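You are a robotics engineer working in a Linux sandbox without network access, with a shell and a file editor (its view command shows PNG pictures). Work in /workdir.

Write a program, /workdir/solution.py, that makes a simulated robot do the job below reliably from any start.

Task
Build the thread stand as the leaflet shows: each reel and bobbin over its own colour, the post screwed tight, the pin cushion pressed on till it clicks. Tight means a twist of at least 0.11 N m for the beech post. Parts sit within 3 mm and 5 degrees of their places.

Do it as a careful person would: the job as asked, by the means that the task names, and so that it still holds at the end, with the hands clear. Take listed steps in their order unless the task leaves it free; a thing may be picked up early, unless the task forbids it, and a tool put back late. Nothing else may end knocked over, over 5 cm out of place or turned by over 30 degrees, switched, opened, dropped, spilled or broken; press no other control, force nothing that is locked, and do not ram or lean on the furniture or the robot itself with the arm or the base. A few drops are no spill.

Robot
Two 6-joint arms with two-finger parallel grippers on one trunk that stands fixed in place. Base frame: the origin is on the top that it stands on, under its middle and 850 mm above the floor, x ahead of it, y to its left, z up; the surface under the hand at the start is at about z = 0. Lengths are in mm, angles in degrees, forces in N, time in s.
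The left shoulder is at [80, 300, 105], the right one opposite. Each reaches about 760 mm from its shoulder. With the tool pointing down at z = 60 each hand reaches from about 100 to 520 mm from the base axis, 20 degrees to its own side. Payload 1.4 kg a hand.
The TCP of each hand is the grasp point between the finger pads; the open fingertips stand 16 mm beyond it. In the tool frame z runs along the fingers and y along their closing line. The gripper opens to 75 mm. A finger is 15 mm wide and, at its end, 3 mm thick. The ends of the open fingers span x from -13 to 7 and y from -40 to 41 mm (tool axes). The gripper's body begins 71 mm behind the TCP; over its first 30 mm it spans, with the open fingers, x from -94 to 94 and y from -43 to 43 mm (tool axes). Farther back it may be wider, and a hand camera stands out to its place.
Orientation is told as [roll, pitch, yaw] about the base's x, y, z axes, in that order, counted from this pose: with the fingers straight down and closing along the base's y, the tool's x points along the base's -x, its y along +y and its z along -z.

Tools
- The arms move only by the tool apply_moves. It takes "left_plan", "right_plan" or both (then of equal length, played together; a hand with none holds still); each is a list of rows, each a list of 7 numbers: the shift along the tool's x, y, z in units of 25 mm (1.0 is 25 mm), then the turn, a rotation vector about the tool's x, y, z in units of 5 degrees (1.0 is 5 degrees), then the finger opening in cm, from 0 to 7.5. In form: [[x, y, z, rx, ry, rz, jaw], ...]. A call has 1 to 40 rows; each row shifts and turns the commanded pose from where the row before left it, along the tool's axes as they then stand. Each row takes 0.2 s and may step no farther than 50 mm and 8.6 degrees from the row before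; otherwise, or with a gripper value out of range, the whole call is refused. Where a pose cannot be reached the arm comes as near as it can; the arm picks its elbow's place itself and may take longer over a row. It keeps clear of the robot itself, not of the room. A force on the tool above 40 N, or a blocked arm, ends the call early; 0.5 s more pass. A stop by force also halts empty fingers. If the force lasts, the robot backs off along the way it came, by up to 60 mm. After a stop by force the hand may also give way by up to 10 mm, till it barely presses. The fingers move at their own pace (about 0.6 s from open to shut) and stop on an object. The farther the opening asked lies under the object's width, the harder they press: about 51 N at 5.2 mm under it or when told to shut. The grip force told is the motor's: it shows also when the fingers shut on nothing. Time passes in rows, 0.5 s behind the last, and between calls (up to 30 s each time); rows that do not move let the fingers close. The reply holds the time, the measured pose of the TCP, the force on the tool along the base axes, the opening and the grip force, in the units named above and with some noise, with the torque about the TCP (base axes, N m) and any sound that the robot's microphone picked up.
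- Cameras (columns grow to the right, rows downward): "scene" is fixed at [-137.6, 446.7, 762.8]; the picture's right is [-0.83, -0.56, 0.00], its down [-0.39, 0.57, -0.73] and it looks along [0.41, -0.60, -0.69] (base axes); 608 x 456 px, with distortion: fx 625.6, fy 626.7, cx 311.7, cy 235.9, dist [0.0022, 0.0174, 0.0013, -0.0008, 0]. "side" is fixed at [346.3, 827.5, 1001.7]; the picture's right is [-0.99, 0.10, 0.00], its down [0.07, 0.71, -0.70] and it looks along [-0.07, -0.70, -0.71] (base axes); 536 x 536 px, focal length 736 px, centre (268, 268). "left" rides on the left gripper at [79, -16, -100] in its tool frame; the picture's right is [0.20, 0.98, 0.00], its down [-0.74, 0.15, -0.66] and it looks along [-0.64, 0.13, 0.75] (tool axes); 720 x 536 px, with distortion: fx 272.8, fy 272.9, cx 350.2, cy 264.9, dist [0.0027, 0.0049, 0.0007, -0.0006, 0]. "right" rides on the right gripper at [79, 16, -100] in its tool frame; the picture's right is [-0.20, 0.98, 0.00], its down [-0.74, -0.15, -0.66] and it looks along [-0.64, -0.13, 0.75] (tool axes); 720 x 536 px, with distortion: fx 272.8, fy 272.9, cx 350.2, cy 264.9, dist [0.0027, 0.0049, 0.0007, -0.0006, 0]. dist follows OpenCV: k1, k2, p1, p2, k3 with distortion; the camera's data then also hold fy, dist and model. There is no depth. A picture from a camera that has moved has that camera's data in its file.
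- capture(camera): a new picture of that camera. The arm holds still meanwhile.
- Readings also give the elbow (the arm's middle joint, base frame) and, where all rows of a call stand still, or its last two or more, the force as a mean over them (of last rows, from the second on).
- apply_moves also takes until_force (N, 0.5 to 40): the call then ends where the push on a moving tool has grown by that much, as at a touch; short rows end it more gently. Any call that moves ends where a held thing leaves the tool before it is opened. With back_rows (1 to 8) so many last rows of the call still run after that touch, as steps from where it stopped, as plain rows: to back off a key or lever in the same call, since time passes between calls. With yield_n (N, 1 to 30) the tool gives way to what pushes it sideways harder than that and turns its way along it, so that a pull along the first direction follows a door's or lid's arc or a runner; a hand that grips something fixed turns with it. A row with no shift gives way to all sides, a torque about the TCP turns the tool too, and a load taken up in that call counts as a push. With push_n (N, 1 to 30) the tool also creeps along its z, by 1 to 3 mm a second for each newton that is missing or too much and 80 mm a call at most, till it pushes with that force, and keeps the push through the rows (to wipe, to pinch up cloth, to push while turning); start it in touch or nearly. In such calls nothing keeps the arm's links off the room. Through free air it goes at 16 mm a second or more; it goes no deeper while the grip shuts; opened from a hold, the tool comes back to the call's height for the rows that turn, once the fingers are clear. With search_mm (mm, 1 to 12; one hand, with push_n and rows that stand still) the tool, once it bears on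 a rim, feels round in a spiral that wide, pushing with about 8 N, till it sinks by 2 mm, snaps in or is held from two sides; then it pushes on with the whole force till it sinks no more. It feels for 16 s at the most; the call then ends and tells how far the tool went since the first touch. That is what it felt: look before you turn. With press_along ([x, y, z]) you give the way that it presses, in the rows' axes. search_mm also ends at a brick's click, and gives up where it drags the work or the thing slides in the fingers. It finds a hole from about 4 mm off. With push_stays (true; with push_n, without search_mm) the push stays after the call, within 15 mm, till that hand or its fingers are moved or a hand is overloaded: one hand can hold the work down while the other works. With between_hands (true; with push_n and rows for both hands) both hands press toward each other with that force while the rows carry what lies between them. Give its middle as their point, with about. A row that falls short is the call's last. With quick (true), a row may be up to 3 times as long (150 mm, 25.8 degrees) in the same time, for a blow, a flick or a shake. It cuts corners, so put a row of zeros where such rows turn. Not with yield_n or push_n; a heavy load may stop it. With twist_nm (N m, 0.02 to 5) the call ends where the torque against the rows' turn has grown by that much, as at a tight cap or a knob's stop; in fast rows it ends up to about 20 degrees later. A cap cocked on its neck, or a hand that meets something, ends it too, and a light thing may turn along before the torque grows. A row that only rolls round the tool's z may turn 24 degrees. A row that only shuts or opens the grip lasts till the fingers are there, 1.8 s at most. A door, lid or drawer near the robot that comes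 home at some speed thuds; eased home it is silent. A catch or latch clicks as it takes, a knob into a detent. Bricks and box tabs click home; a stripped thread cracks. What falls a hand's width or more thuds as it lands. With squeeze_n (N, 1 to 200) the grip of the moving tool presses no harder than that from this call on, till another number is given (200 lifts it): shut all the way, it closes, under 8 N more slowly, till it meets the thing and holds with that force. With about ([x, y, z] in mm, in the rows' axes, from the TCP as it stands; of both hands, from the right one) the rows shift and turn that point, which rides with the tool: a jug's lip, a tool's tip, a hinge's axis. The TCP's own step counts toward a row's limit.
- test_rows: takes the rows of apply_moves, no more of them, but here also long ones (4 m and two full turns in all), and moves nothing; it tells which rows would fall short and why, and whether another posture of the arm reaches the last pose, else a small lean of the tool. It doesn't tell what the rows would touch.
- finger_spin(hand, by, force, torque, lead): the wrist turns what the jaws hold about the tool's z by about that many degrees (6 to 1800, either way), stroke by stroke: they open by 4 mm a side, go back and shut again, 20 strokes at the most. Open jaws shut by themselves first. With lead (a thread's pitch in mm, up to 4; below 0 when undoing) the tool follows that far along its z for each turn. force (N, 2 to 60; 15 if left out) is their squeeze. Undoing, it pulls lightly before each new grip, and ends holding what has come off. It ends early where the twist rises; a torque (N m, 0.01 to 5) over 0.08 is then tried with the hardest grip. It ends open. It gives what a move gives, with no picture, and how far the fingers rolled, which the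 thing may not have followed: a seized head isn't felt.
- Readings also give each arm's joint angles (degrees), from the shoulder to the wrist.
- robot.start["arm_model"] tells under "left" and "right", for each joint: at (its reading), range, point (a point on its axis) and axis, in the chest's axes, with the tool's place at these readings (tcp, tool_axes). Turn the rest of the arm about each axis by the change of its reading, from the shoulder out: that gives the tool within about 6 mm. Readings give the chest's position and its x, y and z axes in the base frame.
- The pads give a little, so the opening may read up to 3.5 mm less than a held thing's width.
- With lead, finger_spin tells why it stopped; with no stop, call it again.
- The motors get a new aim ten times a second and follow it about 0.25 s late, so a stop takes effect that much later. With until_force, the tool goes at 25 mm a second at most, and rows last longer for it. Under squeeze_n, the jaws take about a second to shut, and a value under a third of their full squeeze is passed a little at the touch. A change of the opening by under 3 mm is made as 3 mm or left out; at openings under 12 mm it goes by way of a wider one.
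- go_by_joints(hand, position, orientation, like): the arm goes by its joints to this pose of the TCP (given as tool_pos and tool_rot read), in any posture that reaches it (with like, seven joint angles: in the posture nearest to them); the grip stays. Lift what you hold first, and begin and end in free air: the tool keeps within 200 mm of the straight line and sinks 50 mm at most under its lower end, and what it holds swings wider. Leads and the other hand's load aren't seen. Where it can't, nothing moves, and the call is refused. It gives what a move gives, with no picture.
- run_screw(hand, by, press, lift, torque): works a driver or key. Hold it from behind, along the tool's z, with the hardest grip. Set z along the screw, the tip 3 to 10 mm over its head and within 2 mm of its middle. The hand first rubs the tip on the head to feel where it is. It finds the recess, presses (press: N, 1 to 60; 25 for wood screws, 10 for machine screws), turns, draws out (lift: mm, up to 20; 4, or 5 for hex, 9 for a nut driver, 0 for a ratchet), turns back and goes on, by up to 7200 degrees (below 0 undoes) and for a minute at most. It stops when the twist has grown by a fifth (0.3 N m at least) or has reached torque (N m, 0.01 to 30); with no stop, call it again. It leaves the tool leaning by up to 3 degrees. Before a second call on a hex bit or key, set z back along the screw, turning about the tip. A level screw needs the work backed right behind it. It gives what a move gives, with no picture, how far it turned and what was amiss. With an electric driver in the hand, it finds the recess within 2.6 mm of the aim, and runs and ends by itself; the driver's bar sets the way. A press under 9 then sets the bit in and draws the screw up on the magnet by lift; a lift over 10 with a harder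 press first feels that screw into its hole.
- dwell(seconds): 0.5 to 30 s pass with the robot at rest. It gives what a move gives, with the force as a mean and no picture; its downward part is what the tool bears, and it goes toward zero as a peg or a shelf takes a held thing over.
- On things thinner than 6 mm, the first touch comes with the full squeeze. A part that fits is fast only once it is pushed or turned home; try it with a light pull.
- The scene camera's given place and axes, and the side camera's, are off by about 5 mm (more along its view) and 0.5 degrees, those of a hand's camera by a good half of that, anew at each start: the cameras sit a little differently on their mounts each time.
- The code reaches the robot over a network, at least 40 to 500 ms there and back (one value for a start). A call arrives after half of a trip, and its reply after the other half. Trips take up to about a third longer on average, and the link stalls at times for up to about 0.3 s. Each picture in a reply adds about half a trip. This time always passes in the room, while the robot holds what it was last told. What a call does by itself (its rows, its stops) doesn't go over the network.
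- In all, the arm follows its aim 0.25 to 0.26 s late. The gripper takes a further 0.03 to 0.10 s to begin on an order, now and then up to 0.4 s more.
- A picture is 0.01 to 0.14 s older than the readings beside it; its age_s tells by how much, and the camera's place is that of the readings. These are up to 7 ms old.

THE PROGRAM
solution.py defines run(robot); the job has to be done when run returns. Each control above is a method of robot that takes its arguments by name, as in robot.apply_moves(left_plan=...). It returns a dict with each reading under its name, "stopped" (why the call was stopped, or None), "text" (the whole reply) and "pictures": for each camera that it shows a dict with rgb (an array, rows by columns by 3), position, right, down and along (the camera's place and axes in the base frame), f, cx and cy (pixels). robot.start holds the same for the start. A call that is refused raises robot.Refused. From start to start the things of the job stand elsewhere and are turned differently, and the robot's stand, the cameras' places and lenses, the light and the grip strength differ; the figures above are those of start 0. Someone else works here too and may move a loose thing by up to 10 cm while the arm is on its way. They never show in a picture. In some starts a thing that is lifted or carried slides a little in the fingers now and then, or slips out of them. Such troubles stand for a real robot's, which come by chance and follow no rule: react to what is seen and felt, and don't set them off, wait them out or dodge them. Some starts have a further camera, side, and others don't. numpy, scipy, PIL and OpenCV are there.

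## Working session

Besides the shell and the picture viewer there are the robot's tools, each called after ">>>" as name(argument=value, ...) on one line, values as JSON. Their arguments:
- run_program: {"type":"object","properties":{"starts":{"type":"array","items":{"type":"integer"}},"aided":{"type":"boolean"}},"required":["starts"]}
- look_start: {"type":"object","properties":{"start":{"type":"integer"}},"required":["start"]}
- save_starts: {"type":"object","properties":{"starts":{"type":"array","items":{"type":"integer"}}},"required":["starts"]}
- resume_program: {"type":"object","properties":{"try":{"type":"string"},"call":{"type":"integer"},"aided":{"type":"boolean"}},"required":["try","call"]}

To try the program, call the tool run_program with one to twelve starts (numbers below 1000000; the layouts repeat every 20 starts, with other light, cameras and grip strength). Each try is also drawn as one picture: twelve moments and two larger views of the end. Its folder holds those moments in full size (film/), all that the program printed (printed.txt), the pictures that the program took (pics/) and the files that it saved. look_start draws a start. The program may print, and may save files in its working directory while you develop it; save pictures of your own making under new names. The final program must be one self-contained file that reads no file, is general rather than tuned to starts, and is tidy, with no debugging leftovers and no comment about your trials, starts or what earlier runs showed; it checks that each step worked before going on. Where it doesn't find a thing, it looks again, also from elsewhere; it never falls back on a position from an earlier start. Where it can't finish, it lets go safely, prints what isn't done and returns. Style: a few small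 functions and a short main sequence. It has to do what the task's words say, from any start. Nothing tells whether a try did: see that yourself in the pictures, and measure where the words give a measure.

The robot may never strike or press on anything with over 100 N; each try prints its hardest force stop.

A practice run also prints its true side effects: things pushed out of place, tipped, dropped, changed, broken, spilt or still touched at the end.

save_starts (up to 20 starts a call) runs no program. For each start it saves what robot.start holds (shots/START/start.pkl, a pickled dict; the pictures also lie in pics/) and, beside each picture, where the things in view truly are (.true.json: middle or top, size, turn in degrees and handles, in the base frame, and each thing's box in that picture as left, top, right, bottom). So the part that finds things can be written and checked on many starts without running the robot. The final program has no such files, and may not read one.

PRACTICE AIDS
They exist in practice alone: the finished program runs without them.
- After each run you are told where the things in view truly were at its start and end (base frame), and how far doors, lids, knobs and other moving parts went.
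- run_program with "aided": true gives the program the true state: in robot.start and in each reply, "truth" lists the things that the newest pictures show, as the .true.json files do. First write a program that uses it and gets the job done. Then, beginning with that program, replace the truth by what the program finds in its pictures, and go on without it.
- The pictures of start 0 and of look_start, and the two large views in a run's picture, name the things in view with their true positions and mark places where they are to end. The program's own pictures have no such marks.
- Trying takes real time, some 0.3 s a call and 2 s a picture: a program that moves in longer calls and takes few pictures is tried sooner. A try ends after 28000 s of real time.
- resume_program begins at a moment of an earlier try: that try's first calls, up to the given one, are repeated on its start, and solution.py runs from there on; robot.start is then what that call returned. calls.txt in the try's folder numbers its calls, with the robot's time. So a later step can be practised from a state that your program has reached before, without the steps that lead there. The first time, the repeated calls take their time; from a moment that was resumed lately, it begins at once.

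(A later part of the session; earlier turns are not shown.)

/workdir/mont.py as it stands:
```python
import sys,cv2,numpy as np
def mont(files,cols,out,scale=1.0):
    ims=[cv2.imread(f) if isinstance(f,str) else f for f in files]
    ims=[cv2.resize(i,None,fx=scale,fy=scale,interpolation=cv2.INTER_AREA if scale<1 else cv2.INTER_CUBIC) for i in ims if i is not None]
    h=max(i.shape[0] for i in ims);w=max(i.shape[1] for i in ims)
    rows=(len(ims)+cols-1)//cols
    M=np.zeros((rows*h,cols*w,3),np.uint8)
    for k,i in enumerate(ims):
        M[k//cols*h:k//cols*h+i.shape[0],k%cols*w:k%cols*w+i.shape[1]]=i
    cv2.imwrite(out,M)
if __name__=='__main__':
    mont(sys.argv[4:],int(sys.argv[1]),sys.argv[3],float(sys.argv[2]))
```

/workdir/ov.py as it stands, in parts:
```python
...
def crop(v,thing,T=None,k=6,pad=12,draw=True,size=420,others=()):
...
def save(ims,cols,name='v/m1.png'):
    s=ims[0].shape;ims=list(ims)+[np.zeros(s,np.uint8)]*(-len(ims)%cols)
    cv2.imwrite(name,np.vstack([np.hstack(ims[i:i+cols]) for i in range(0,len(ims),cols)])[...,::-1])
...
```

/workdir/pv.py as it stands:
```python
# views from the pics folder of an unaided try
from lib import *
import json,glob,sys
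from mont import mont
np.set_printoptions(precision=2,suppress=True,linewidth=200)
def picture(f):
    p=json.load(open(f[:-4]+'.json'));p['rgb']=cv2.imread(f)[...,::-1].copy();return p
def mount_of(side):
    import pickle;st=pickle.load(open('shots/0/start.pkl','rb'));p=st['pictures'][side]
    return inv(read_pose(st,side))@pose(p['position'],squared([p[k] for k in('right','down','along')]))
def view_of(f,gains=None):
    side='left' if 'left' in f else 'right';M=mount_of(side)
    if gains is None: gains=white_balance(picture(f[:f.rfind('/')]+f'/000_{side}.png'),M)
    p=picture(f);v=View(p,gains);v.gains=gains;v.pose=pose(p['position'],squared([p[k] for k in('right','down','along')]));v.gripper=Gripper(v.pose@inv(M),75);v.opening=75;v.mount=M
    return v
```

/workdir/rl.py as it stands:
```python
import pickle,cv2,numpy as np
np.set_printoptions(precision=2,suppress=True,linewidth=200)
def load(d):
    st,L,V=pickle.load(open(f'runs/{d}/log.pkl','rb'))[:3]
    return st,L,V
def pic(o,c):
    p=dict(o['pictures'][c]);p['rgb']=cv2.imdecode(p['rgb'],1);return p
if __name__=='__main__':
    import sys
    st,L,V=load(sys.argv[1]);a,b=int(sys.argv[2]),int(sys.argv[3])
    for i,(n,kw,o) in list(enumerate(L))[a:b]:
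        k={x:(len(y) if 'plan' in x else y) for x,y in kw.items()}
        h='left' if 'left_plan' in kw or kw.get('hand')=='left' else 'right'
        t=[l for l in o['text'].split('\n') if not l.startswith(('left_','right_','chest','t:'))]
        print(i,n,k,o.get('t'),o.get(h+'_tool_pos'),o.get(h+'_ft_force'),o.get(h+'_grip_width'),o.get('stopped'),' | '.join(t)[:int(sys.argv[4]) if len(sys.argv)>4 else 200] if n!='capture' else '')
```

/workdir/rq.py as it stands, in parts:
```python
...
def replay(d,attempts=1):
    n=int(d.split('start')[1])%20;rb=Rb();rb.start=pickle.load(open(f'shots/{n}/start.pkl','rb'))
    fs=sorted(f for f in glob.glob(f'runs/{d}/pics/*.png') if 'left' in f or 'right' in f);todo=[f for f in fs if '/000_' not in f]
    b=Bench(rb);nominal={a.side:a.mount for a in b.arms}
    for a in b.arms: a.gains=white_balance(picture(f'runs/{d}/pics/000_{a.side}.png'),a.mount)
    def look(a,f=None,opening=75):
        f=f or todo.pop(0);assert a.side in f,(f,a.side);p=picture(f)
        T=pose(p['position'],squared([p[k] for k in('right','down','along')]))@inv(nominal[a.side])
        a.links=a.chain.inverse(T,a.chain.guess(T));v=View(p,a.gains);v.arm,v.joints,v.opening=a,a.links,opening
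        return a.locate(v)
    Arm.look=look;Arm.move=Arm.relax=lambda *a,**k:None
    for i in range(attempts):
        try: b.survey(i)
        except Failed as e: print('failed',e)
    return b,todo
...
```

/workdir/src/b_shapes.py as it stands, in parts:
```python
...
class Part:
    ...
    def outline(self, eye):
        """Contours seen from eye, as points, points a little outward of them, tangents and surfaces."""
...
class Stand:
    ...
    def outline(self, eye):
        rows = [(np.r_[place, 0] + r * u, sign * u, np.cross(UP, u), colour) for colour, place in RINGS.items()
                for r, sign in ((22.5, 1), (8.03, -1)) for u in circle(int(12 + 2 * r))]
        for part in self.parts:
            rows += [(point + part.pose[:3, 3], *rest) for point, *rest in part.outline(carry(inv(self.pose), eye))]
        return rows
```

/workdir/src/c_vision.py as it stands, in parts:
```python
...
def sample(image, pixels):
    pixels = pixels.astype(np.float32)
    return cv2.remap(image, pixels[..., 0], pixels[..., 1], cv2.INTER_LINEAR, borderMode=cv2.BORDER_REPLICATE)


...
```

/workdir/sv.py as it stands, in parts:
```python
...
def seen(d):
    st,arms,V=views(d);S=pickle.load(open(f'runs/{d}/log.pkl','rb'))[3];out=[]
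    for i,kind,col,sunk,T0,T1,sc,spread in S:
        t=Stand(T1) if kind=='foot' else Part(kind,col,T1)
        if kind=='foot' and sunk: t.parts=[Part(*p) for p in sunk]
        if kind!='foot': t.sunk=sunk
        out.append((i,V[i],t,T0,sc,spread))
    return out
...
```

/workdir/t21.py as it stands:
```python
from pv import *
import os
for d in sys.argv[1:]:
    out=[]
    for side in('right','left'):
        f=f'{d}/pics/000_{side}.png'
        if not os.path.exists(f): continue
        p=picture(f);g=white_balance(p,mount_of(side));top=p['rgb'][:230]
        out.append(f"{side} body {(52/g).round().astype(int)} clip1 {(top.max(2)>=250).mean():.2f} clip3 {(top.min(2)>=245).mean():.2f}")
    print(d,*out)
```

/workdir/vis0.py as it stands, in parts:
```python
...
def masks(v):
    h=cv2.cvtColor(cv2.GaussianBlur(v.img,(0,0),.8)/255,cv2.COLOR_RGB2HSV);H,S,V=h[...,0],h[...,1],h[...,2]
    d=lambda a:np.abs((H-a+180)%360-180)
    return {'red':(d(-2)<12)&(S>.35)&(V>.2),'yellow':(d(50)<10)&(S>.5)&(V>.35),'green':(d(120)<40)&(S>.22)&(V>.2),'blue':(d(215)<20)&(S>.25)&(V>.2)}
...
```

>>> run_program(starts=[183,288,204,2029,2004,2019,1012,2058], aided=true)

```text
start 183: the program ran to its end; ended at 473 s after 214 calls; force stops 0; side effects: none; picture: runs/041_start183/film.png
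truly, at the start (base frame, mm): stone stand foot middle [299.0, -69.0, 21.0], turned -93.0 degrees; brass spindle middle [345.0, 232.0, 53.0], turned -90.0 degrees; red cotton reel middle [335.0, -300.0, 25.0], turned -90.0 degrees; red machine bobbin middle [265.0, -250.0, 10.0], turned -90.0 degrees; brass spindle middle [345.0, 187.0, 53.0], turned -90.0 degrees; blue cotton reel middle [335.0, -198.0, 25.0], turned -90.0 degrees; blue machine bobbin middle [265.0, -352.0, 10.0], turned -90.0 degrees; brass spindle middle [345.0, 143.0, 53.0], turned -90.0 degrees; yellow cotton reel middle [335.0, -352.0, 25.0], turned -90.0 degrees; yellow machine bobbin middle [265.0, -199.0, 10.0], turned -90.0 degrees; brass spindle middle [345.0, 97.0, 53.0], turned -90.0 degrees; green cotton reel middle [335.0, -249.0, 25.0], turned -90.0 degrees; green machine bobbin middle [265.0, -301.0, 10.0], turned -90.0 degrees; beech post middle [268.0, 210.0, 58.0], turned -90.0 degrees; purple pin cushion middle [268.0, 125.0, 22.0], turned -90.0 degrees; reel tray middle [300.0, -275.0, 6.0], turned -90.0 degrees
truly, at the end (base frame, mm): stone stand foot middle [299.0, -69.0, 21.0], turned -93.0 degrees; brass spindle middle [345.0, 233.0, 53.0], turned -90.0 degrees; red cotton reel middle [335.0, -300.0, 25.0], turned -90.0 degrees; red machine bobbin middle [265.0, -250.0, 10.0], turned -90.0 degrees; brass spindle middle [345.0, 188.0, 53.0], turned -90.0 degrees; blue cotton reel middle [335.0, -198.0, 25.0], turned -90.0 degrees; blue machine bobbin middle [265.0, -352.0, 10.0], turned -90.0 degrees; brass spindle middle [345.0, 143.0, 53.0], turned -90.0 degrees; yellow cotton reel middle [335.0, -352.0, 25.0], turned -90.0 degrees; yellow machine bobbin middle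 [265.0, -199.0, 10.0], turned -90.0 degrees; brass spindle middle [345.0, 98.0, 53.0], turned -90.0 degrees; green cotton reel middle [335.0, -249.0, 25.0], turned -90.0 degrees; green machine bobbin middle [265.0, -301.0, 10.0], turned -90.0 degrees; beech post middle [299.0, -69.0, 87.0], turned -124.0 degrees; purple pin cushion middle [268.0, 125.0, 22.0], turned -90.0 degrees; reel tray middle [300.0, -275.0, 6.0], turned -90.0 degrees
wood post: it is not on its stud
wood post: the wood post is not where it was
wood post: the wood post is not where it was
wood post: the wood post is not where it was
wood post: the wood post is not where it was
Not done: wood post, brass spindle over the green ring, brass spindle over the yellow ring, brass spindle over the blue ring, brass spindle over the red ring, green reel over the green ring, yellow reel over the yellow ring, blue reel over the blue ring, red reel over the red ring, green bobbin over the green ring, yellow bobbin over the yellow ring, blue bobbin over the blue ring, red bobbin over the red ring, purple cushion

start 288: the program ran to its end; ended at 1683 s after 818 calls; force stops 0; side effects: none; picture: runs/041_start288/film.png
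truly, at the start (base frame, mm): stone stand foot middle [297.0, -51.0, 21.0], turned -83.0 degrees; brass spindle middle [345.0, 232.0, 53.0], turned -90.0 degrees; red cotton reel middle [335.0, -300.0, 25.0], turned -90.0 degrees; red machine bobbin middle [265.0, -250.0, 10.0], turned -90.0 degrees; brass spindle middle [345.0, 187.0, 53.0], turned -90.0 degrees; blue cotton reel middle [335.0, -198.0, 25.0], turned -90.0 degrees; blue machine bobbin middle [265.0, -352.0, 10.0], turned -90.0 degrees; brass spindle middle [345.0, 143.0, 53.0], turned -90.0 degrees; yellow cotton reel middle [335.0, -352.0, 25.0], turned -90.0 degrees; yellow machine bobbin middle [265.0, -199.0, 10.0], turned -90.0 degrees; brass spindle middle [345.0, 97.0, 53.0], turned -90.0 degrees; green cotton reel middle [335.0, -249.0, 25.0], turned -90.0 degrees; green machine bobbin middle [265.0, -301.0, 10.0], turned -90.0 degrees; beech post middle [268.0, 210.0, 58.0], turned -90.0 degrees; purple pin cushion middle [268.0, 125.0, 22.0], turned -90.0 degrees; reel tray middle [300.0, -275.0, 6.0], turned -90.0 degrees
truly, at the end (base frame, mm): stone stand foot middle [346.0, -30.0, 21.0], turned -80.0 degrees; brass spindle middle [290.0, 8.0, 54.0], turned -121.0 degrees; red cotton reel middle [290.0, 8.0, 57.0], turned -47.0 degrees; red machine bobbin middle [290.0, 8.0, 84.0], turned -52.0 degrees; brass spindle middle [308.0, -86.0, 54.0], turned -118.0 degrees; blue cotton reel middle [307.0, -86.0, 57.0], turned -68.0 degrees; blue machine bobbin middle [308.0, -86.0, 84.0], turned -29.0 degrees; brass spindle middle [385.0, 26.0, 54.0], turned -100.0 degrees; yellow cotton reel middle [385.0, 26.0, 57.0], turned -115.0 degrees; yellow machine bobbin middle [385.0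, 26.0, 84.0], turned -70.0 degrees; brass spindle middle [402.0, -69.0, 54.0], turned -89.0 degrees; green cotton reel middle [401.0, -69.0, 57.0], turned -97.0 degrees; green machine bobbin middle [402.0, -69.0, 84.0], turned -53.0 degrees; beech post middle [346.0, -30.0, 83.0], turned -115.0 degrees; purple pin cushion middle [346.0, -30.0, 143.0], turned -111.0 degrees; reel tray middle [300.0, -275.0, 6.0], turned -90.0 degrees
survey: the views of the foot disagree
The thread stand is built.
VERDICT 16 off: [] calls 818 heard [(807, 'snap')]

start 204: the program ran to its end; ended at 1475 s after 767 calls; force stops 0; side effects: none; picture: runs/041_start204/film.png
truly, at the start (base frame, mm): stone stand foot middle [310.0, -146.0, 21.0], turned -88.0 degrees; brass spindle middle [337.0, 138.0, 53.0], turned -88.0 degrees; red cotton reel middle [335.0, -400.0, 25.0], turned -90.0 degrees; red machine bobbin middle [265.0, -350.0, 10.0], turned -90.0 degrees; brass spindle middle [338.0, 93.0, 53.0], turned -88.0 degrees; blue cotton reel middle [335.0, -298.0, 25.0], turned -90.0 degrees; blue machine bobbin middle [265.0, -452.0, 10.0], turned -90.0 degrees; brass spindle middle [340.0, 48.0, 53.0], turned -88.0 degrees; yellow cotton reel middle [335.0, -452.0, 25.0], turned -90.0 degrees; yellow machine bobbin middle [265.0, -299.0, 10.0], turned -90.0 degrees; brass spindle middle [341.0, 3.0, 53.0], turned -88.0 degrees; green cotton reel middle [335.0, -349.0, 25.0], turned -90.0 degrees; green machine bobbin middle [265.0, -401.0, 10.0], turned -90.0 degrees; beech post middle [261.0, 114.0, 58.0], turned -88.0 degrees; purple pin cushion middle [263.0, 29.0, 22.0], turned -88.0 degrees; spindle tray middle [294.0, 70.0, 13.0],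 turned -88.0 degrees
truly, at the end (base frame, mm): stone stand foot middle [311.0, -146.0, 21.0], turned -88.0 degrees; brass spindle middle [261.0, -100.0, 54.0], turned -88.0 degrees; red cotton reel middle [260.0, -100.0, 57.0], turned -31.0 degrees; red machine bobbin middle [261.0, -100.0, 84.0], turned -27.0 degrees; brass spindle middle [265.0, -196.0, 54.0], turned -101.0 degrees; blue cotton reel middle [264.0, -195.0, 57.0], turned -69.0 degrees; blue machine bobbin middle [265.0, -196.0, 84.0], turned -23.0 degrees; brass spindle middle [357.0, -96.0, 54.0], turned -103.0 degrees; yellow cotton reel middle [357.0, -97.0, 57.0], turned -35.0 degrees; yellow machine bobbin middle [357.0, -96.0, 84.0], turned -55.0 degrees; brass spindle middle [360.0, -192.0, 54.0], turned -98.0 degrees; green cotton reel middle [359.0, -193.0, 57.0], turned 34.0 degrees; green machine bobbin middle [360.0, -192.0, 84.0], turned -43.0 degrees; beech post middle [311.0, -146.0, 83.0], turned -120.0 degrees; purple pin cushion middle [311.0, -146.0, 143.0], turned -104.0 degrees; reel tray middle [300.0, -375.0, 6.0], turned -90.0 degrees
The thread stand is built.
VERDICT 16 off: [] calls 767 heard [(756, 'snap')]

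start 2029: the program ran to its end; ended at 1172 s after 677 calls; force stops 0; side effects: none; picture: runs/041_start2029/film.png
truly, at the start (base frame, mm): stone stand foot middle [309.0, -51.0, 21.0], turned -86.0 degrees; brass spindle middle [345.0, 232.0, 53.0], turned -90.0 degrees; red cotton reel middle [335.0, -300.0, 25.0], turned -90.0 degrees; red machine bobbin middle [265.0, -250.0, 10.0], turned -90.0 degrees; brass spindle middle [345.0, 187.0, 53.0], turned -90.0 degrees; blue cotton reel middle [335.0, -198.0, 25.0], turned -90.0 degrees; blue machine bobbin middle [265.0, -352.0, 10.0], turned -90.0 degrees; brass spindle middle [345.0, 143.0, 53.0], turned -90.0 degrees; yellow cotton reel middle [335.0, -352.0, 25.0], turned -90.0 degrees; yellow machine bobbin middle [265.0, -199.0, 10.0], turned -90.0 degrees; brass spindle middle [345.0, 97.0, 53.0], turned -90.0 degrees; green cotton reel middle [335.0, -249.0, 25.0], turned -90.0 degrees; green machine bobbin middle [265.0, -301.0, 10.0], turned -90.0 degrees; beech post middle [268.0, 210.0, 58.0], turned -90.0 degrees; purple pin cushion middle [268.0, 125.0, 22.0], turned -90.0 degrees; reel tray middle [300.0, -275.0, 6.0], turned -90.0 degrees
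truly, at the end (base frame, mm): stone stand foot middle [309.0, -51.0, 21.0], turned -87.0 degrees; brass spindle middle [258.0, -7.0, 54.0], turned -137.0 degrees; red cotton reel middle [258.0, -7.0, 57.0], turned -48.0 degrees; red machine bobbin middle [258.0, -6.0, 84.0], turned -53.0 degrees; brass spindle middle [264.0, -102.0, 54.0], turned -133.0 degrees; blue cotton reel middle [264.0, -103.0, 57.0], turned -66.0 degrees; blue machine bobbin middle [264.0, -102.0, 84.0], turned -30.0 degrees; brass spindle middle [354.0, -1.0, 54.0], turned -110.0 degrees; yellow cotton reel middle [354.0, -1.0, 57.0], turned -22.0 degrees; yellow machine bobbin middle [354.0, -1.0, 84.0], turned -69.0 degrees; brass spindle middle [360.0, -96.0, 54.0], turned -97.0 degrees; green cotton reel middle [359.0, -96.0, 57.0], turned -102.0 degrees; green machine bobbin middle [360.0, -96.0, 84.0], turned -56.0 degrees; beech post middle [309.0, -51.0, 83.0], turned -122.0 degrees; purple pin cushion middle [309.0, -51.0, 143.0], turned -98.0 degrees; reel tray middle [300.0, -275.0, 6.0], turned -90.0 degrees
brass spindle over the red ring: it does not sit on its seat
The thread stand is built.
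VERDICT 16 off: [] calls 677 heard [(666, 'snap')]

start 2004: the program ran to its end; ended at 1115 s after 599 calls; force stops 0; side effects: none; picture: runs/041_start2004/film.png
truly, at the start (base frame, mm): stone stand foot middle [310.0, -146.0, 21.0], turned -88.0 degrees; brass spindle middle [337.0, 138.0, 53.0], turned -88.0 degrees; red cotton reel middle [335.0, -400.0, 25.0], turned -90.0 degrees; red machine bobbin middle [265.0, -350.0, 10.0], turned -90.0 degrees; brass spindle middle [338.0, 93.0, 53.0], turned -88.0 degrees; blue cotton reel middle [335.0, -298.0, 25.0], turned -90.0 degrees; blue machine bobbin middle [265.0, -452.0, 10.0], turned -90.0 degrees; brass spindle middle [340.0, 48.0, 53.0], turned -88.0 degrees; yellow cotton reel middle [335.0, -452.0, 25.0], turned -90.0 degrees; yellow machine bobbin middle [265.0, -299.0, 10.0], turned -90.0 degrees; brass spindle middle [341.0, 3.0, 53.0], turned -88.0 degrees; green cotton reel middle [335.0, -349.0, 25.0], turned -90.0 degrees; green machine bobbin middle [265.0, -401.0, 10.0], turned -90.0 degrees; beech post middle [261.0, 114.0, 58.0], turned -88.0 degrees; purple pin cushion middle [263.0, 29.0, 22.0], turned -88.0 degrees; spindle tray middle [294.0, 70.0, 13.0], turned -88.0 degrees
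truly, at the end (base frame, mm): stone stand foot middle [310.0, -146.0, 21.0], turned -88.0 degrees; brass spindle middle [260.0, -100.0, 54.0], turned -100.0 degrees; red cotton reel middle [260.0, -100.0, 57.0], turned -32.0 degrees; red machine bobbin middle [260.0, -100.0, 84.0], turned -28.0 degrees; brass spindle middle [264.0, -196.0, 54.0], turned -93.0 degrees; blue cotton reel middle [264.0, -196.0, 57.0], turned -61.0 degrees; blue machine bobbin middle [264.0, -196.0, 84.0], turned -24.0 degrees; brass spindle middle [356.0, -96.0, 54.0], turned -155.0 degrees; yellow cotton reel middle [356.0, -97.0, 57.0], turned -35.0 degrees; yellow machine bobbin middle [356.0, -96.0, 84.0], turned -55.0 degrees; brass spindle middle [360.0, -192.0, 54.0], turned -96.0 degrees; green cotton reel middle [359.0, -193.0, 57.0], turned 35.0 degrees; green machine bobbin middle [360.0, -192.0, 84.0], turned -44.0 degrees; beech post middle [310.0, -146.0, 83.0], turned -115.0 degrees; purple pin cushion middle [310.0, -146.0, 143.0], turned -103.0 degrees; reel tray middle [300.0, -370.0, 6.0], turned -91.0 degrees
The thread stand is built.
VERDICT 16 off: [] calls 599 heard [(588, 'snap')]

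start 2019: the program ran to its end; ended at 1092 s after 626 calls; force stops 0; side effects: none; picture: runs/041_start2019/film.png
truly, at the start (base frame, mm): stone stand foot middle [300.0, -50.0, 21.0], turned -90.0 degrees; brass spindle middle [345.0, 232.0, 53.0], turned -90.0 degrees; red cotton reel middle [335.0, -300.0, 25.0], turned -90.0 degrees; red machine bobbin middle [265.0, -250.0, 10.0], turned -90.0 degrees; brass spindle middle [345.0, 187.0, 53.0], turned -90.0 degrees; blue cotton reel middle [335.0, -198.0, 25.0], turned -90.0 degrees; blue machine bobbin middle [265.0, -352.0, 10.0], turned -90.0 degrees; brass spindle middle [345.0, 143.0, 53.0], turned -90.0 degrees; yellow cotton reel middle [335.0, -352.0, 25.0], turned -90.0 degrees; yellow machine bobbin middle [265.0, -199.0, 10.0], turned -90.0 degrees; brass spindle middle [345.0, 97.0, 53.0], turned -90.0 degrees; green cotton reel middle [335.0, -249.0, 25.0], turned -90.0 degrees; green machine bobbin middle [265.0, -301.0, 10.0], turned -90.0 degrees; beech post middle [268.0, 210.0, 58.0], turned -90.0 degrees; purple pin cushion middle [268.0, 125.0, 22.0], turned -90.0 degrees; reel tray middle [300.0, -275.0, 6.0], turned -90.0 degrees
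truly, at the end (base frame, mm): stone stand foot middle [300.0, -50.0, 21.0], turned -90.0 degrees; brass spindle middle [251.0, -2.0, 54.0], turned -135.0 degrees; red cotton reel middle [251.0, -3.0, 57.0], turned -47.0 degrees; red machine bobbin middle [251.0, -2.0, 84.0], turned -48.0 degrees; brass spindle middle [252.0, -98.0, 54.0], turned -134.0 degrees; blue cotton reel middle [251.0, -99.0, 57.0], turned -67.0 degrees; blue machine bobbin middle [252.0, -98.0, 84.0], turned -32.0 degrees; brass spindle middle [348.0, -2.0, 54.0], turned -111.0 degrees; yellow cotton reel middle [347.0, -2.0, 57.0], turned 1.0 degrees; yellow machine bobbin middle [347.0, -2.0, 84.0], turned -70.0 degrees; brass spindle middle [348.0, -98.0, 54.0], turned -98.0 degrees; green cotton reel middle [347.0, -99.0, 57.0], turned -99.0 degrees; green machine bobbin middle [348.0, -98.0, 84.0], turned -56.0 degrees; beech post middle [300.0, -50.0, 83.0], turned -122.0 degrees; purple pin cushion middle [300.0, -50.0, 143.0], turned -96.0 degrees; reel tray middle [300.0, -275.0, 6.0], turned -90.0 degrees
The thread stand is built.
VERDICT 16 off: [] calls 626 heard [(615, 'snap')]

start 1012: the program ran to its end; ended at 1017 s after 613 calls; force stops 0; side effects: none; picture: runs/041_start1012/film.png
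truly, at the start (base frame, mm): stone stand foot middle [292.0, -50.0, 21.0], turned -89.0 degrees; brass spindle middle [345.0, 232.0, 53.0], turned -90.0 degrees; red cotton reel middle [335.0, -300.0, 25.0], turned -90.0 degrees; red machine bobbin middle [265.0, -250.0, 10.0], turned -90.0 degrees; brass spindle middle [345.0, 187.0, 53.0], turned -90.0 degrees; blue cotton reel middle [335.0, -198.0, 25.0], turned -90.0 degrees; blue machine bobbin middle [265.0, -352.0, 10.0], turned -90.0 degrees; brass spindle middle [345.0, 143.0, 53.0], turned -90.0 degrees; yellow cotton reel middle [335.0, -352.0, 25.0], turned -90.0 degrees; yellow machine bobbin middle [265.0, -199.0, 10.0], turned -90.0 degrees; brass spindle middle [345.0, 97.0, 53.0], turned -90.0 degrees; green cotton reel middle [335.0, -249.0, 25.0], turned -90.0 degrees; green machine bobbin middle [265.0, -301.0, 10.0], turned -90.0 degrees; beech post middle [268.0, 210.0, 58.0], turned -90.0 degrees; purple pin cushion middle [268.0, 125.0, 22.0], turned -90.0 degrees; reel tray middle [300.0, -275.0, 6.0], turned -90.0 degrees
truly, at the end (base frame, mm): stone stand foot middle [292.0, -50.0, 21.0], turned -89.0 degrees; brass spindle middle [243.0, -3.0, 54.0], turned -134.0 degrees; red cotton reel middle [242.0, -4.0, 57.0], turned -54.0 degrees; red machine bobbin middle [243.0, -3.0, 84.0], turned -45.0 degrees; brass spindle middle [244.0, -99.0, 54.0], turned -122.0 degrees; blue cotton reel middle [244.0, -100.0, 57.0], turned -63.0 degrees; blue machine bobbin middle [244.0, -99.0, 84.0], turned -24.0 degrees; brass spindle middle [339.0, -2.0, 54.0], turned -105.0 degrees; yellow cotton reel middle [339.0, -1.0, 57.0], turned 42.0 degrees; yellow machine bobbin middle [339.0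, -2.0, 84.0], turned -67.0 degrees; brass spindle middle [340.0, -98.0, 54.0], turned -93.0 degrees; green cotton reel middle [339.0, -98.0, 57.0], turned -98.0 degrees; green machine bobbin middle [340.0, -98.0, 84.0], turned -53.0 degrees; beech post middle [292.0, -50.0, 83.0], turned -123.0 degrees; purple pin cushion middle [292.0, -50.0, 143.0], turned -83.0 degrees; reel tray middle [300.0, -275.0, 6.0], turned -90.0 degrees
The thread stand is built.
VERDICT 16 off: [] calls 613 heard [(602, 'snap')]

start 2058: the program ran to its end; ended at 1175 s after 653 calls; force stops 0; side effects: none; picture: runs/041_start2058/film.png
truly, at the start (base frame, mm): stone stand foot middle [300.0, -50.0, 21.0], turned -90.0 degrees; brass spindle middle [345.0, 232.0, 53.0], turned -90.0 degrees; red cotton reel middle [335.0, -300.0, 25.0], turned -90.0 degrees; red machine bobbin middle [265.0, -250.0, 10.0], turned -90.0 degrees; brass spindle middle [345.0, 187.0, 53.0], turned -90.0 degrees; blue cotton reel middle [335.0, -198.0, 25.0], turned -90.0 degrees; blue machine bobbin middle [265.0, -352.0, 10.0], turned -90.0 degrees; brass spindle middle [345.0, 143.0, 53.0], turned -90.0 degrees; yellow cotton reel middle [335.0, -352.0, 25.0], turned -90.0 degrees; yellow machine bobbin middle [265.0, -199.0, 10.0], turned -90.0 degrees; brass spindle middle [345.0, 97.0, 53.0], turned -90.0 degrees; green cotton reel middle [335.0, -249.0, 25.0], turned -90.0 degrees; green machine bobbin middle [265.0, -301.0, 10.0], turned -90.0 degrees; beech post middle [268.0, 210.0, 58.0], turned -90.0 degrees; purple pin cushion middle [268.0, 125.0, 22.0], turned -90.0 degrees; reel tray middle [300.0, -275.0, 6.0], turned -90.0 degrees
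truly, at the end (base frame, mm): stone stand foot middle [300.0, -50.0, 21.0], turned -90.0 degrees; brass spindle middle [252.0, -2.0, 54.0], turned -136.0 degrees; red cotton reel middle [251.0, -3.0, 57.0], turned -47.0 degrees; red machine bobbin middle [252.0, -2.0, 84.0], turned -49.0 degrees; brass spindle middle [252.0, -98.0, 54.0], turned -136.0 degrees; blue cotton reel middle [251.0, -99.0, 57.0], turned -66.0 degrees; blue machine bobbin middle [252.0, -98.0, 84.0], turned -32.0 degrees; brass spindle middle [348.0, -2.0, 54.0], turned -108.0 degrees; yellow cotton reel middle [348.0, -2.0, 57.0], turned -36.0 degrees; yellow machine bobbin middle [348.0, -2.0, 84.0], turned -70.0 degrees; brass spindle middle [348.0, -98.0, 54.0], turned -96.0 degrees; green cotton reel middle [347.0, -99.0, 57.0], turned -101.0 degrees; green machine bobbin middle [348.0, -98.0, 84.0], turned -56.0 degrees; beech post middle [300.0, -50.0, 83.0], turned -124.0 degrees; purple pin cushion middle [300.0, -50.0, 143.0], turned -97.0 degrees; reel tray middle [300.0, -275.0, 6.0], turned -90.0 degrees
The thread stand is built.
VERDICT 16 off: [] calls 653 heard [(642, 'snap')]
```

```bash
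cd /workdir; cut -c1-230 runs/041_start183/dev.txt | head -70
```

```text
64 misfit ['r5', 'r2', 'r1', 'r2', 'r3', 'r2', 'r3', 'l2', 'l1', 'l1', 'l2', 'l1', 'l2', 'l2', 'l1', 'l3', 'l2', 'r2', 'r2']
64 misfit ['r2', 'r2', 'r3', 'r5', 'r6', 'r2', 'r6', 'l1', 'l1', 'l1', 'l1', 'l2', 'l2', 'l3', 'l1', 'l3', 'l2', 'r3', 'r3']
64 errors [[-0.2, -0.5, -1.0, 1.6, -1.4, -0.9], [0.0, -1.1, -1.0, 1.2, -0.6, 2.1]] 13
64 == wood post left (17, 0, 0) [262. 210.   4.]
92  lined [ 0.3 -0.4  5.6] lean 0.9 err (array([-0.9,  0.5, -0.4]), 1)
93  lowered [-1.3  1.9 -8.5] [-1.4, 2.7, 0.7]
100    see wood post 0.16 144 0.0 [2, 2, 3, 1, 1, 0.01] [ 0.  0. -0. -0.  0.]
100 FAILED it is not on its stud []
124  looked round [292. -69.  28.] [('wood post', [291.0, -66.0, 34.0]), ('brass spindle', [339.0, 188.0, 8.0]), ('brass spindle', [339.0, 143.0, 8.0]), ('brass spindle', [340.0, 233.0, 8.0]), ('brass spindle', [339.0, 98.0, 8.0])
124 == wood post right (12, 0, 0) [291. -66.  34.]
127    see wood post 0.28 143 0.0 [5, 5, 2, 0.7, 0.7, 0.01] [0. 0. 0. 0. 0.]
127 FAILED the wood post is not where it was []
151  looked round [293. -70.  28.] [('wood post', [290.0, -65.0, 34.0]), ('brass spindle', [340.0, 143.0, 8.0]), ('brass spindle', [339.0, 97.0, 8.0]), ('brass spindle', [340.0, 188.0, 8.0]), ('brass spindle', [340.0, 232.0, 8.0])
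151 == wood post right (12, 0, 0) [290. -65.  34.]
154    see wood post 0.14 143 0.0 [5, 5, 2, 0.7, 0.7, 0.01] [0. 0. 0. 0. 0.]
154 FAILED the wood post is not where it was []
178  looked round [293. -69.  28.] [('wood post', [292.0, -68.0, 33.0]), ('brass spindle', [339.0, 142.0, 8.0]), ('brass spindle', [338.0, 97.0, 8.0]), ('brass spindle', [339.0, 232.0, 8.0]), ('brass spindle', [339.0, 187.0, 8.0])
178 == wood post right (12, 0, 0) [292. -68.  33.]
181    see wood post 0.32 140 0.0 [5, 5, 2, 0.7, 0.7, 0.01] [0. 0. 0. 0. 0.]
181 FAILED the wood post is not where it was []
205  looked round [293. -70.  28.] [('wood post', [291.0, -67.0, 34.0]), ('brass spindle', [339.0, 187.0, 8.0]), ('brass spindle', [339.0, 142.0, 8.0]), ('brass spindle', [339.0, 232.0, 8.0]), ('brass spindle', [339.0, 97.0, 8.0])
205 == wood post right (12, 0, 0) [291. -67.  34.]
208    see wood post 0.25 142 0.0 [5, 5, 2, 0.7, 0.7, 0.01] [0. 0. 0. 0. 0.]
208 FAILED the wood post is not where it was []
```

```bash
cd /workdir && for s in 288 204 2029 2004 2019 1012 2058; do echo "#### $s"; grep -h -e "8, 8, 10" -e FAILED runs/041_start$s/dev.txt | cut -c1-200; grep -c " lined " runs/041_start$s/dev.txt; done; grep -B12 -A14 "FAILED" runs/041_start2029/dev.txt | cut -c1-230
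```

```text
#### 288
64 FAILED the views of the foot disagree []
776    see purple cushion 0.73 106 0.7332878218782618 [8, 8, 10, 0.7, 0.7, 0.01] [-0.4 -2.3  4.2  0.  -0.1]
21
#### 204
61    see wood post 0.83 139 0.8251535636760029 [8, 8, 10, 0.7, 0.7, 0.01] [-1.8 -1.   3.5  0.4 -0. ]
241    see brass spindle 0.97 92 0.9721267666867781 [8, 8, 10, 0.7, 0.7, 0.01] [-2.8 -0.   3.   0.2 -0.1]
22
#### 2029
328 FAILED it does not sit on its seat []
16
#### 2004
16
#### 2019
16
#### 1012
15
#### 2058
16
293 == brass spindle over the red ring left (22, 0, 0) [348. 235.   8.]
308    see brass spindle 0.54 66 0.5414114389579634 [4, 2, 4, 2, 1, 0.01] [-0.8  0.3  0.9  0.6  0.2]
308    see brass spindle 0.23 80 0.0 [4, 2, 4, 2, 1, 0.01] [ 0.  0.  0.  0. -0.]
308    see brass spindle 0.17 70 0.0 [4, 2, 4, 2, 1, 0.01] [ 0.  0.  0.  0. -0.]
308    see brass spindle 0.14 71 0.0 [4, 2, 4, 2, 1, 0.01] [ 0.  0.  0.  0. -0.]
319    see brass spindle 0.33 65 0.0 [0.1, 0.5, 3, 0.3, 0.05, 0.01] [ 0.  0. -0. -0. -0.]
319  lined [ 0.7 -0.7  5.7] lean 1.0 err (array([ 0.7, -1.1, -0.6]), 1)
320  lowered [ 0.1  1.1 -9.2] [-1.2, 1.3, 0.9]
321    see brass spindle 0.25 47 0.0 [0.1, 0.5, 3, 0.3, 0.05, 0.01] [ 0. -0.  0.  0.  0.]
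324  lowered [ -0.5   0.  -18.8] [-1.1, 1.6, 1.8]
325    see brass spindle 0.12 45 0.0 [0.1, 0.5, 3, 0.3, 0.05, 0.01] [-0.  0. -0. -0. -0.]
328    see brass spindle 0.33 76 0.0 [2, 2, 3, 2, 2, 0.01] [-0.  0. -0.  0. -0.]
328 FAILED it does not sit on its seat []
353  looked round [310. -52.  28.] [('brass spindle', [259.0, -5.0, 8.0]), ('green reel', [336.0, -249.0, 4.0]), ('yellow reel', [335.0, -351.0, 4.0]), ('blue reel', [335.0, -198.0, 4.0]), ('red reel', [336.0, -299.0, 4.0]), ('gre
353 == brass spindle over the red ring right (12, 0, 0) [259.  -5.   8.]
365    see brass spindle 0.52 46 0.5246635828392686 [4, 2, 4, 2, 1, 0.01] [-0.4 -0.3 -0.3  0.3 -0. ]
368  confirmed [-0.4  0.3  0.  -0.   0. ] 0.9
368 == green reel over the green ring right (28, 48, 24) [ 336. -249.    4.]
380    see green reel 0.41 176 0.0 [4, 2, 4, 2, 1, 0.01] [-0.  0.  0. -0. -0.]
380    see green reel 0.17 198 0.0 [4, 2, 4, 2, 1, 0.01] [-0.  0.  0. -0. -0.]
380    see green reel 0.14 201 0.0 [4, 2, 4, 2, 1, 0.01] [-0.  0.  0. -0. -0.]
380    see green reel 0.09 206 0.0 [4, 2, 4, 2, 1, 0.01] [-0.  0.  0. -0. -0.]
383    see green reel 0.27 180 0.0 [4, 2, 4, 2, 1, 0.01] [ 0.  0.  0.  0. -0.]
383    see green reel 0.18 199 0.0 [4, 2, 4, 2, 1, 0.01] [ 0.  0.  0.  0. -0.]
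383    see green reel 0.15 201 0.0 [4, 2, 4, 2, 1, 0.01] [ 0.  0.  0.  0. -0.]
383    see green reel 0.08 206 0.0 [4, 2, 4, 2, 1, 0.01] [ 0.  0.  0.  0. -0.]
388  lined [ 0.2 -0.1  7.8] lean 1.5 err (array([0. , 0.7, 0. ]), 1)
```

```bash
cd /workdir && cat sv.py rp.py ov.py | head -80
```

```text
from ov import *
import sys
def seen(d):
    st,arms,V=views(d);S=pickle.load(open(f'runs/{d}/log.pkl','rb'))[3];out=[]
    for i,kind,col,sunk,T0,T1,sc,spread in S:
        t=Stand(T1) if kind=='foot' else Part(kind,col,T1)
        if kind=='foot' and sunk: t.parts=[Part(*p) for p in sunk]
        if kind!='foot': t.sunk=sunk
        out.append((i,V[i],t,T0,sc,spread))
    return out
if __name__=='__main__':
    want=[int(a) for a in sys.argv[2].split(',')];foot=len(sys.argv)>3 and 'f' in sys.argv[3];draw=not(len(sys.argv)>3 and 'n' in sys.argv[3])
    ims=[]
    for i,v,t,T0,sc,sp in seen(sys.argv[1]):
        if i in want and (t.kind=='foot')==foot:
            im=crop(v,t,size=460,pad=20,draw=draw);cv2.putText(im,f'{i} {sc:.2f}',(5,20),0,.7,(255,255,255),2);ims.append(im)
    save(ims,min(4,len(ims)))
from lib import *
import lib,sys
from rl import load
class Replay:
    class Refused(Exception): pass
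    def __init__(s,d): s.start,s.L,_=load(d);s.i=0
    def __getattr__(s,name):
        def call(**kw):
            n,k,o=s.L[s.i];s.i+=1;assert n==name,(s.i,n,name)
            if 'pictures' in o: o=dict(o,pictures={c:dict(p,rgb=cv2.imdecode(p['rgb'],1)) for c,p in o['pictures'].items()})
            return o
        return call
if __name__=='__main__':
    old=lib.calibrate;got=[]
    lib.calibrate=lambda f:(old(f),got.append(list(f)))[0]
    for d in sys.argv[1:]:
        b=Bench(Replay(d))
        try: b.survey(0)
        except AssertionError as e: print(d,'diverged',e);continue
        out=[]
        for f in got[-1]:
            if f.thing.kind=='foot':
                m,_,_,W=f.linearised();out.append(f'{f.arm.side[0]}{np.sqrt(m@W@m):.0f}/{norm(m[:2]):.0f}')
        print(d,' '.join(out),flush=True)
from lib import *
from rl import *
from mont import mont
class Rb: pass
Arm.relax=lambda s:None
def views(d,cal=None):
    st,L,V=load(d);rb=Rb();rb.start=st
    arms={h:Arm(rb,h) if len(st['pictures'])>1 else None for h in('right','left')}
    if cal:
        c=pickle.load(open(f'runs/{d}/cal.pkl','rb'))
        for a,(e,m) in zip(arms.values(),c): a.errors,a.mount=e,m
    out={}
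    for i,h,j,w,Tg,Tc,*extra in V:
        v=Lazy(L[i][2]['pictures'][h]);v.arm,v.joints,v.opening=arms[h],j,w;v.truth=L[i][2].get('truth')
        if cal: arms[h].locate(v)
        else: v.gripper=Gripper(Tg,w);v.pose=Tc
        out[i]=v;v.extra=extra
    return st,arms,out
import functools
@functools.lru_cache(40)
def _full(v):
    p=dict(v.p);p['rgb']=cv2.imdecode(p['rgb'],1);return View(p,v.arm.gains)
class Lazy(View):
    def __init__(s,p):
        s.p=p;s.focal=np.array([p['f'],p.get('fy',p['f'])]);s.centre=np.array([p['cx'],p['cy']]);s.dist=np.array(p.get('dist',np.zeros(5)),float)
    def shows(s,px,margin=6): return ((px>margin)&(px<np.array([720,536])-1-margin)).all(-1)
    def __getattr__(s,n):
        if n.startswith('__') or n=='p': raise AttributeError(n)
        return getattr(_full(s),n)
def crop(v,thing,T=None,k=6,pad=12,draw=True,size=420,others=()):
    old=thing.pose
    if T is not None: thing.pose=T
    o=v.outline(thing,others)
    P=v.pixels(carry(thing.pose,np.array([r[0] for r in thing.outline(v.pose[:3,3])])));thing.pose=old
    c=(P.min(0)+P.max(0))/2;half=(P.max(0)-P.min(0)).max()/2+pad;k=size/2/half
    M=np.array([[-k,0,size/2+k*c[0]],[0,-k,size/2+k*c[1]]])
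    im=cv2.warpAffine(v.rgb,M,(size,size),flags=cv2.INTER_CUBIC).clip(0,255).astype(np.uint8)
    if draw:
        for p in o.pixels: cv2.circle(im,tuple((M@np.r_[p,1]).round().astype(int).tolist()),1,(0,255,255),-1)
```

```bash
cd /workdir && sed -i 's/View(p,v.arm.gains)/View(p,*v.arm.balance)/' ov.py && sed -i 's/v=View(p,gains)/v=View(p,*gains)/' pv.py && sed -i 's/a.gains=/a.balance=/; s/View(p,a.gains)/View(p,*a.balance)/' rq.py && sed -i 's/g=white_balance(p,mount_of(side));/g=white_balance(p,mount_of(side))[0];/' t21.py && cat > t25.py <<'E'
# crops with the part's own mask beside them
from sv import *
ims=[]
for a in sys.argv[1:]:
    d,w=a.split(':');want=[int(x) for x in w.split(',')];done=set()
    for i,v,t,T0,sc,sp in seen(d):
        if i in want and t.kind!='foot' and i not in done:
            done.add(i)
            im=crop(v,t,size=380,pad=20,draw=False);cv2.putText(im,f'{i} {sc:.2f}',(5,20),0,.7,(0,0,0),2);ims.append(im)
            import copy as cp
            w=cp.copy(v);w.rgb=np.dstack([v.masks[t.colour]]*3).astype('f4')*0.6;ims.append(crop(w,t,size=380,pad=20))
            o=v.outline(t,[]);px=(o.pixels-2*o.normals)[o.surfaces==t.colour]
            raw=cv2.imdecode(v.p['rgb'],1);c=sample(v.rgb,px[None]);h=cv2.cvtColor(c/255,cv2.COLOR_RGB2HSV)[0]
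            print(d,i,t.name,'hue',np.percentile(h[:,0],[10,50,90]),'sat',np.percentile(h[:,1],[10,50,90]),'raw R',np.percentile(sample(raw,px[None])[0][:,0],[10,50,90]))
save(ims,4)
E
python3 t25.py 041_start2029:308,319,325,328,380,383 041_start183:100,127
```

```text
041_start2029 308 brass spindle hue [27.62 30.87 56.5 ] sat [0.42 0.73 0.82] raw R [240.5 252.  255. ]
041_start2029 319 brass spindle hue [26.93 29.53 56.54] sat [0.41 0.74 0.81] raw R [216.  235.  254.5]
041_start2029 325 brass spindle hue [ 7.33 26.88 54.18] sat [0.44 0.78 0.89] raw R [174.  217.  254.5]
041_start2029 328 brass spindle hue [24.21 30.12 57.82] sat [0.44 0.73 0.83] raw R [195. 247. 255.]
041_start2029 380 green reel hue [111.38 116.76 128.2 ] sat [0.34 0.36 0.38] raw R [66.2 75.  81.8]
041_start2029 383 green reel hue [112.45 117.53 123.29] sat [0.36 0.37 0.39] raw R [60.2 68.  90.8]
041_start183 100 wood post hue [29.85 55.23 61.97] sat [0.05 0.43 0.58] raw R [247. 254. 255.]
041_start183 127 wood post hue [ 26.92  44.77 268.56] sat [0.   0.57 0.68] raw R [248. 254. 255.]
```

View /workdir/v/m1.png

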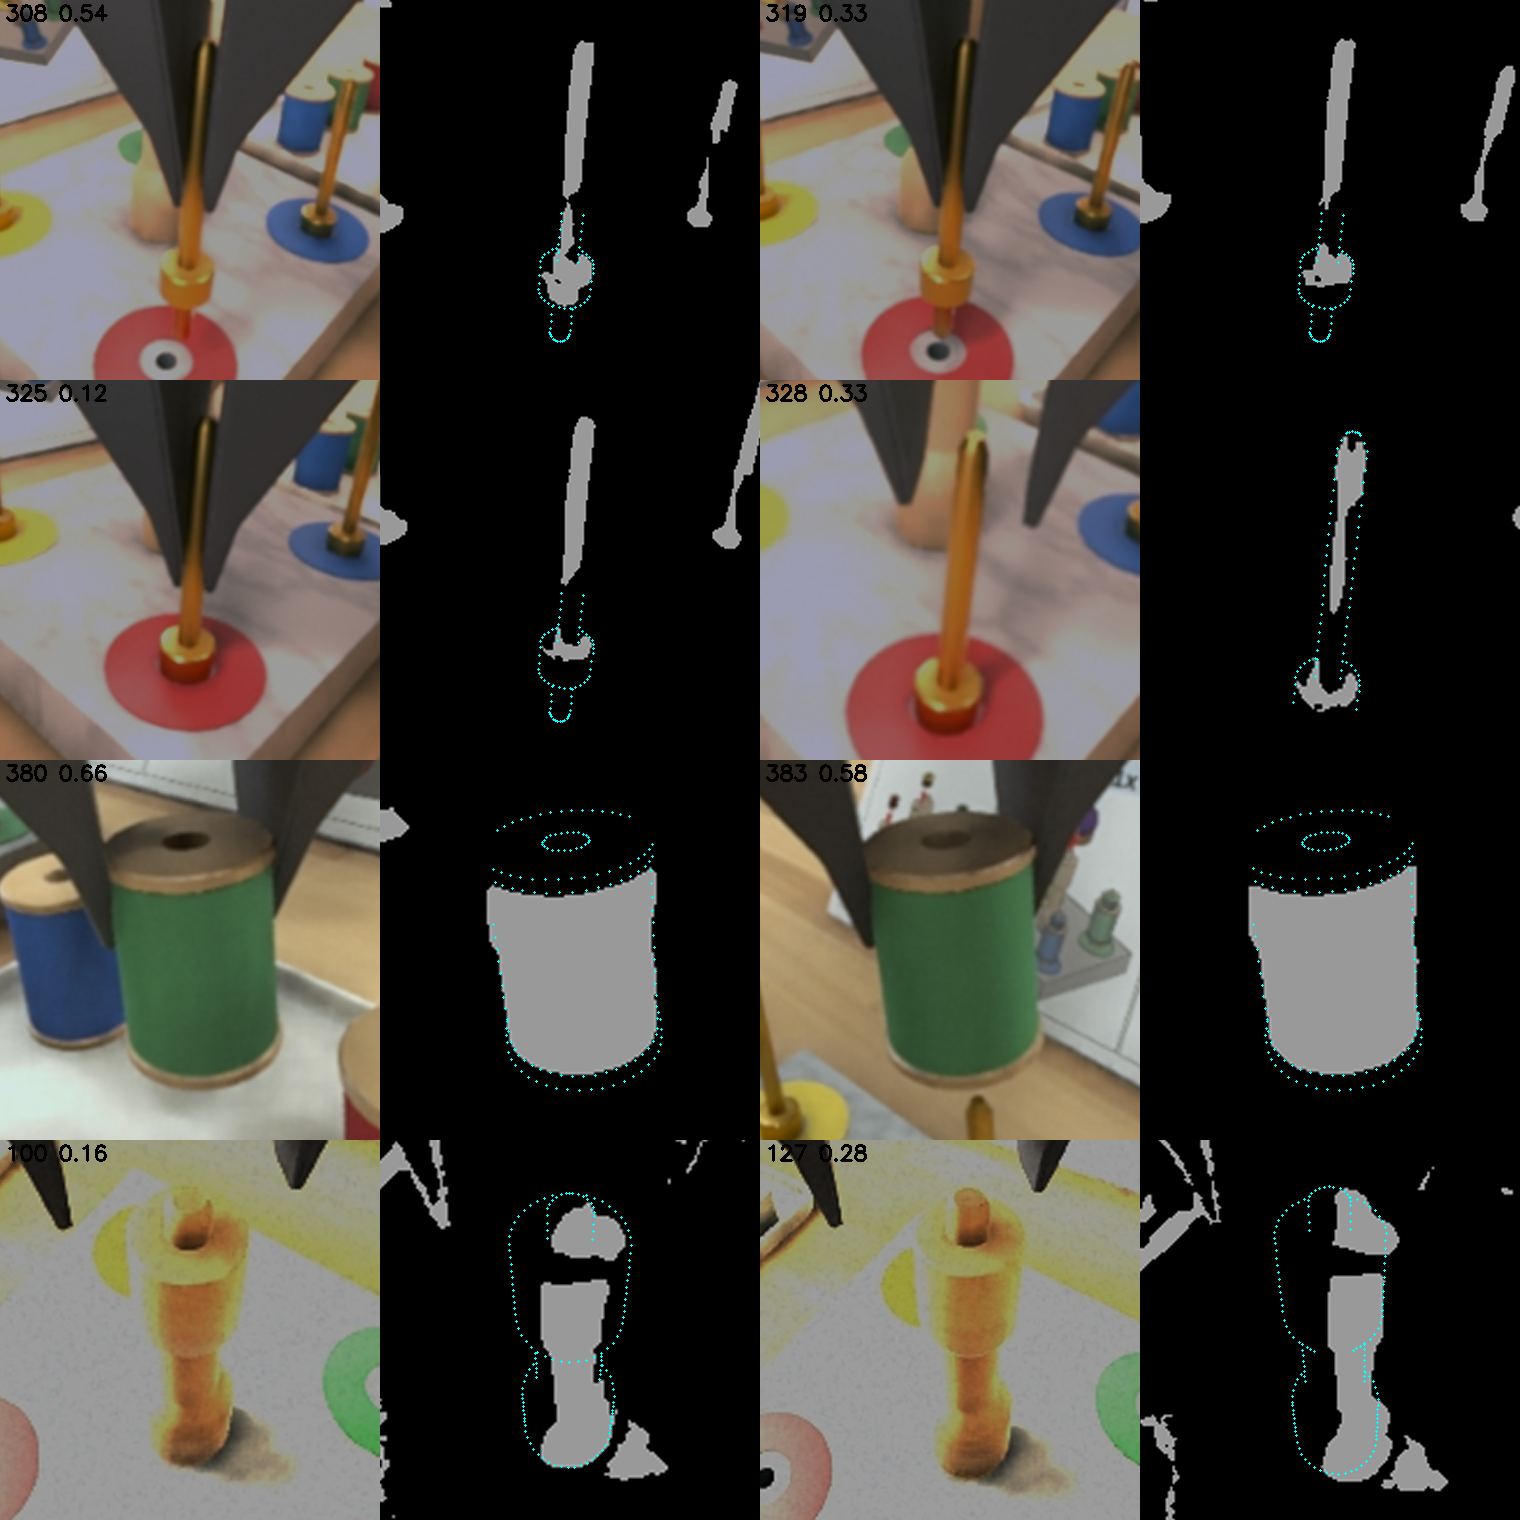

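```bash
cd /workdir && cat ms.py mv.py | head -70; ls runs | tail -12
```

```text
import sys,re
for d in sys.argv[1:]:
    out=[];cur=None
    for l in open(f'runs/{d}/dev.txt'):
        w=l.split()
        if w[1]=='==':
            k=[x for x in ('post','spindle','reel','bobbin','cushion') if x in w][0];cur=[k[:2],0,int(w[0]),0];out.append(cur)
        elif cur and w[1]=='lined': cur[1]+=1
        if cur: cur[3]=int(w[0])-cur[2]
    print(d[4:].ljust(9),' '.join(f'{k}{"*"*(n-1) if n else "?"}{c}' for k,n,a,c in out))
from rl import *
import sys
for d in sys.argv[1:]:
    st,L,V=load(d);prev={i:t for i,t in enumerate(st['truth'])};tool={h:st[h+'_tool_pos'] for h in('left','right')};last=st['truth'];lastcap=0
    for i,(n,kw,o) in enumerate(L):
        T=o.get('truth')
        h='left' if 'left_plan' in kw or kw.get('hand')=='left' or kw.get('camera')=='left' else 'right'
        p=o.get(h+'_tool_pos')
        if T and len(T)==len(last):
            shut=n=='apply_moves' and kw[h+'_plan'][-1][6]==0
            for a,b in zip(last,T):
                dd=np.linalg.norm(np.array(a['centre'])-b['centre'])
                near=p is not None and np.linalg.norm((np.array(b['centre'])-p)[:2])<45 and (shut or n!='apply_moves' or dd<10)
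                if a['name']==b['name'] and dd>(2.5 if 'tray' in a['name'] or 'foot' in a['name'] else 6) and not near: print(d,i,n[:5],h,a['name'],a['centre'],'->',b['centre'],round(b['yaw']-a['yaw']),'tool',tool[h],'->',p,o.get('t'))
        if T: last=T
        if p: tool[h]=p
033_start330
033_start351
035_start204
035_start288
041_start1012
041_start183
041_start2004
041_start2019
041_start2029
041_start204
041_start2058
041_start288
```

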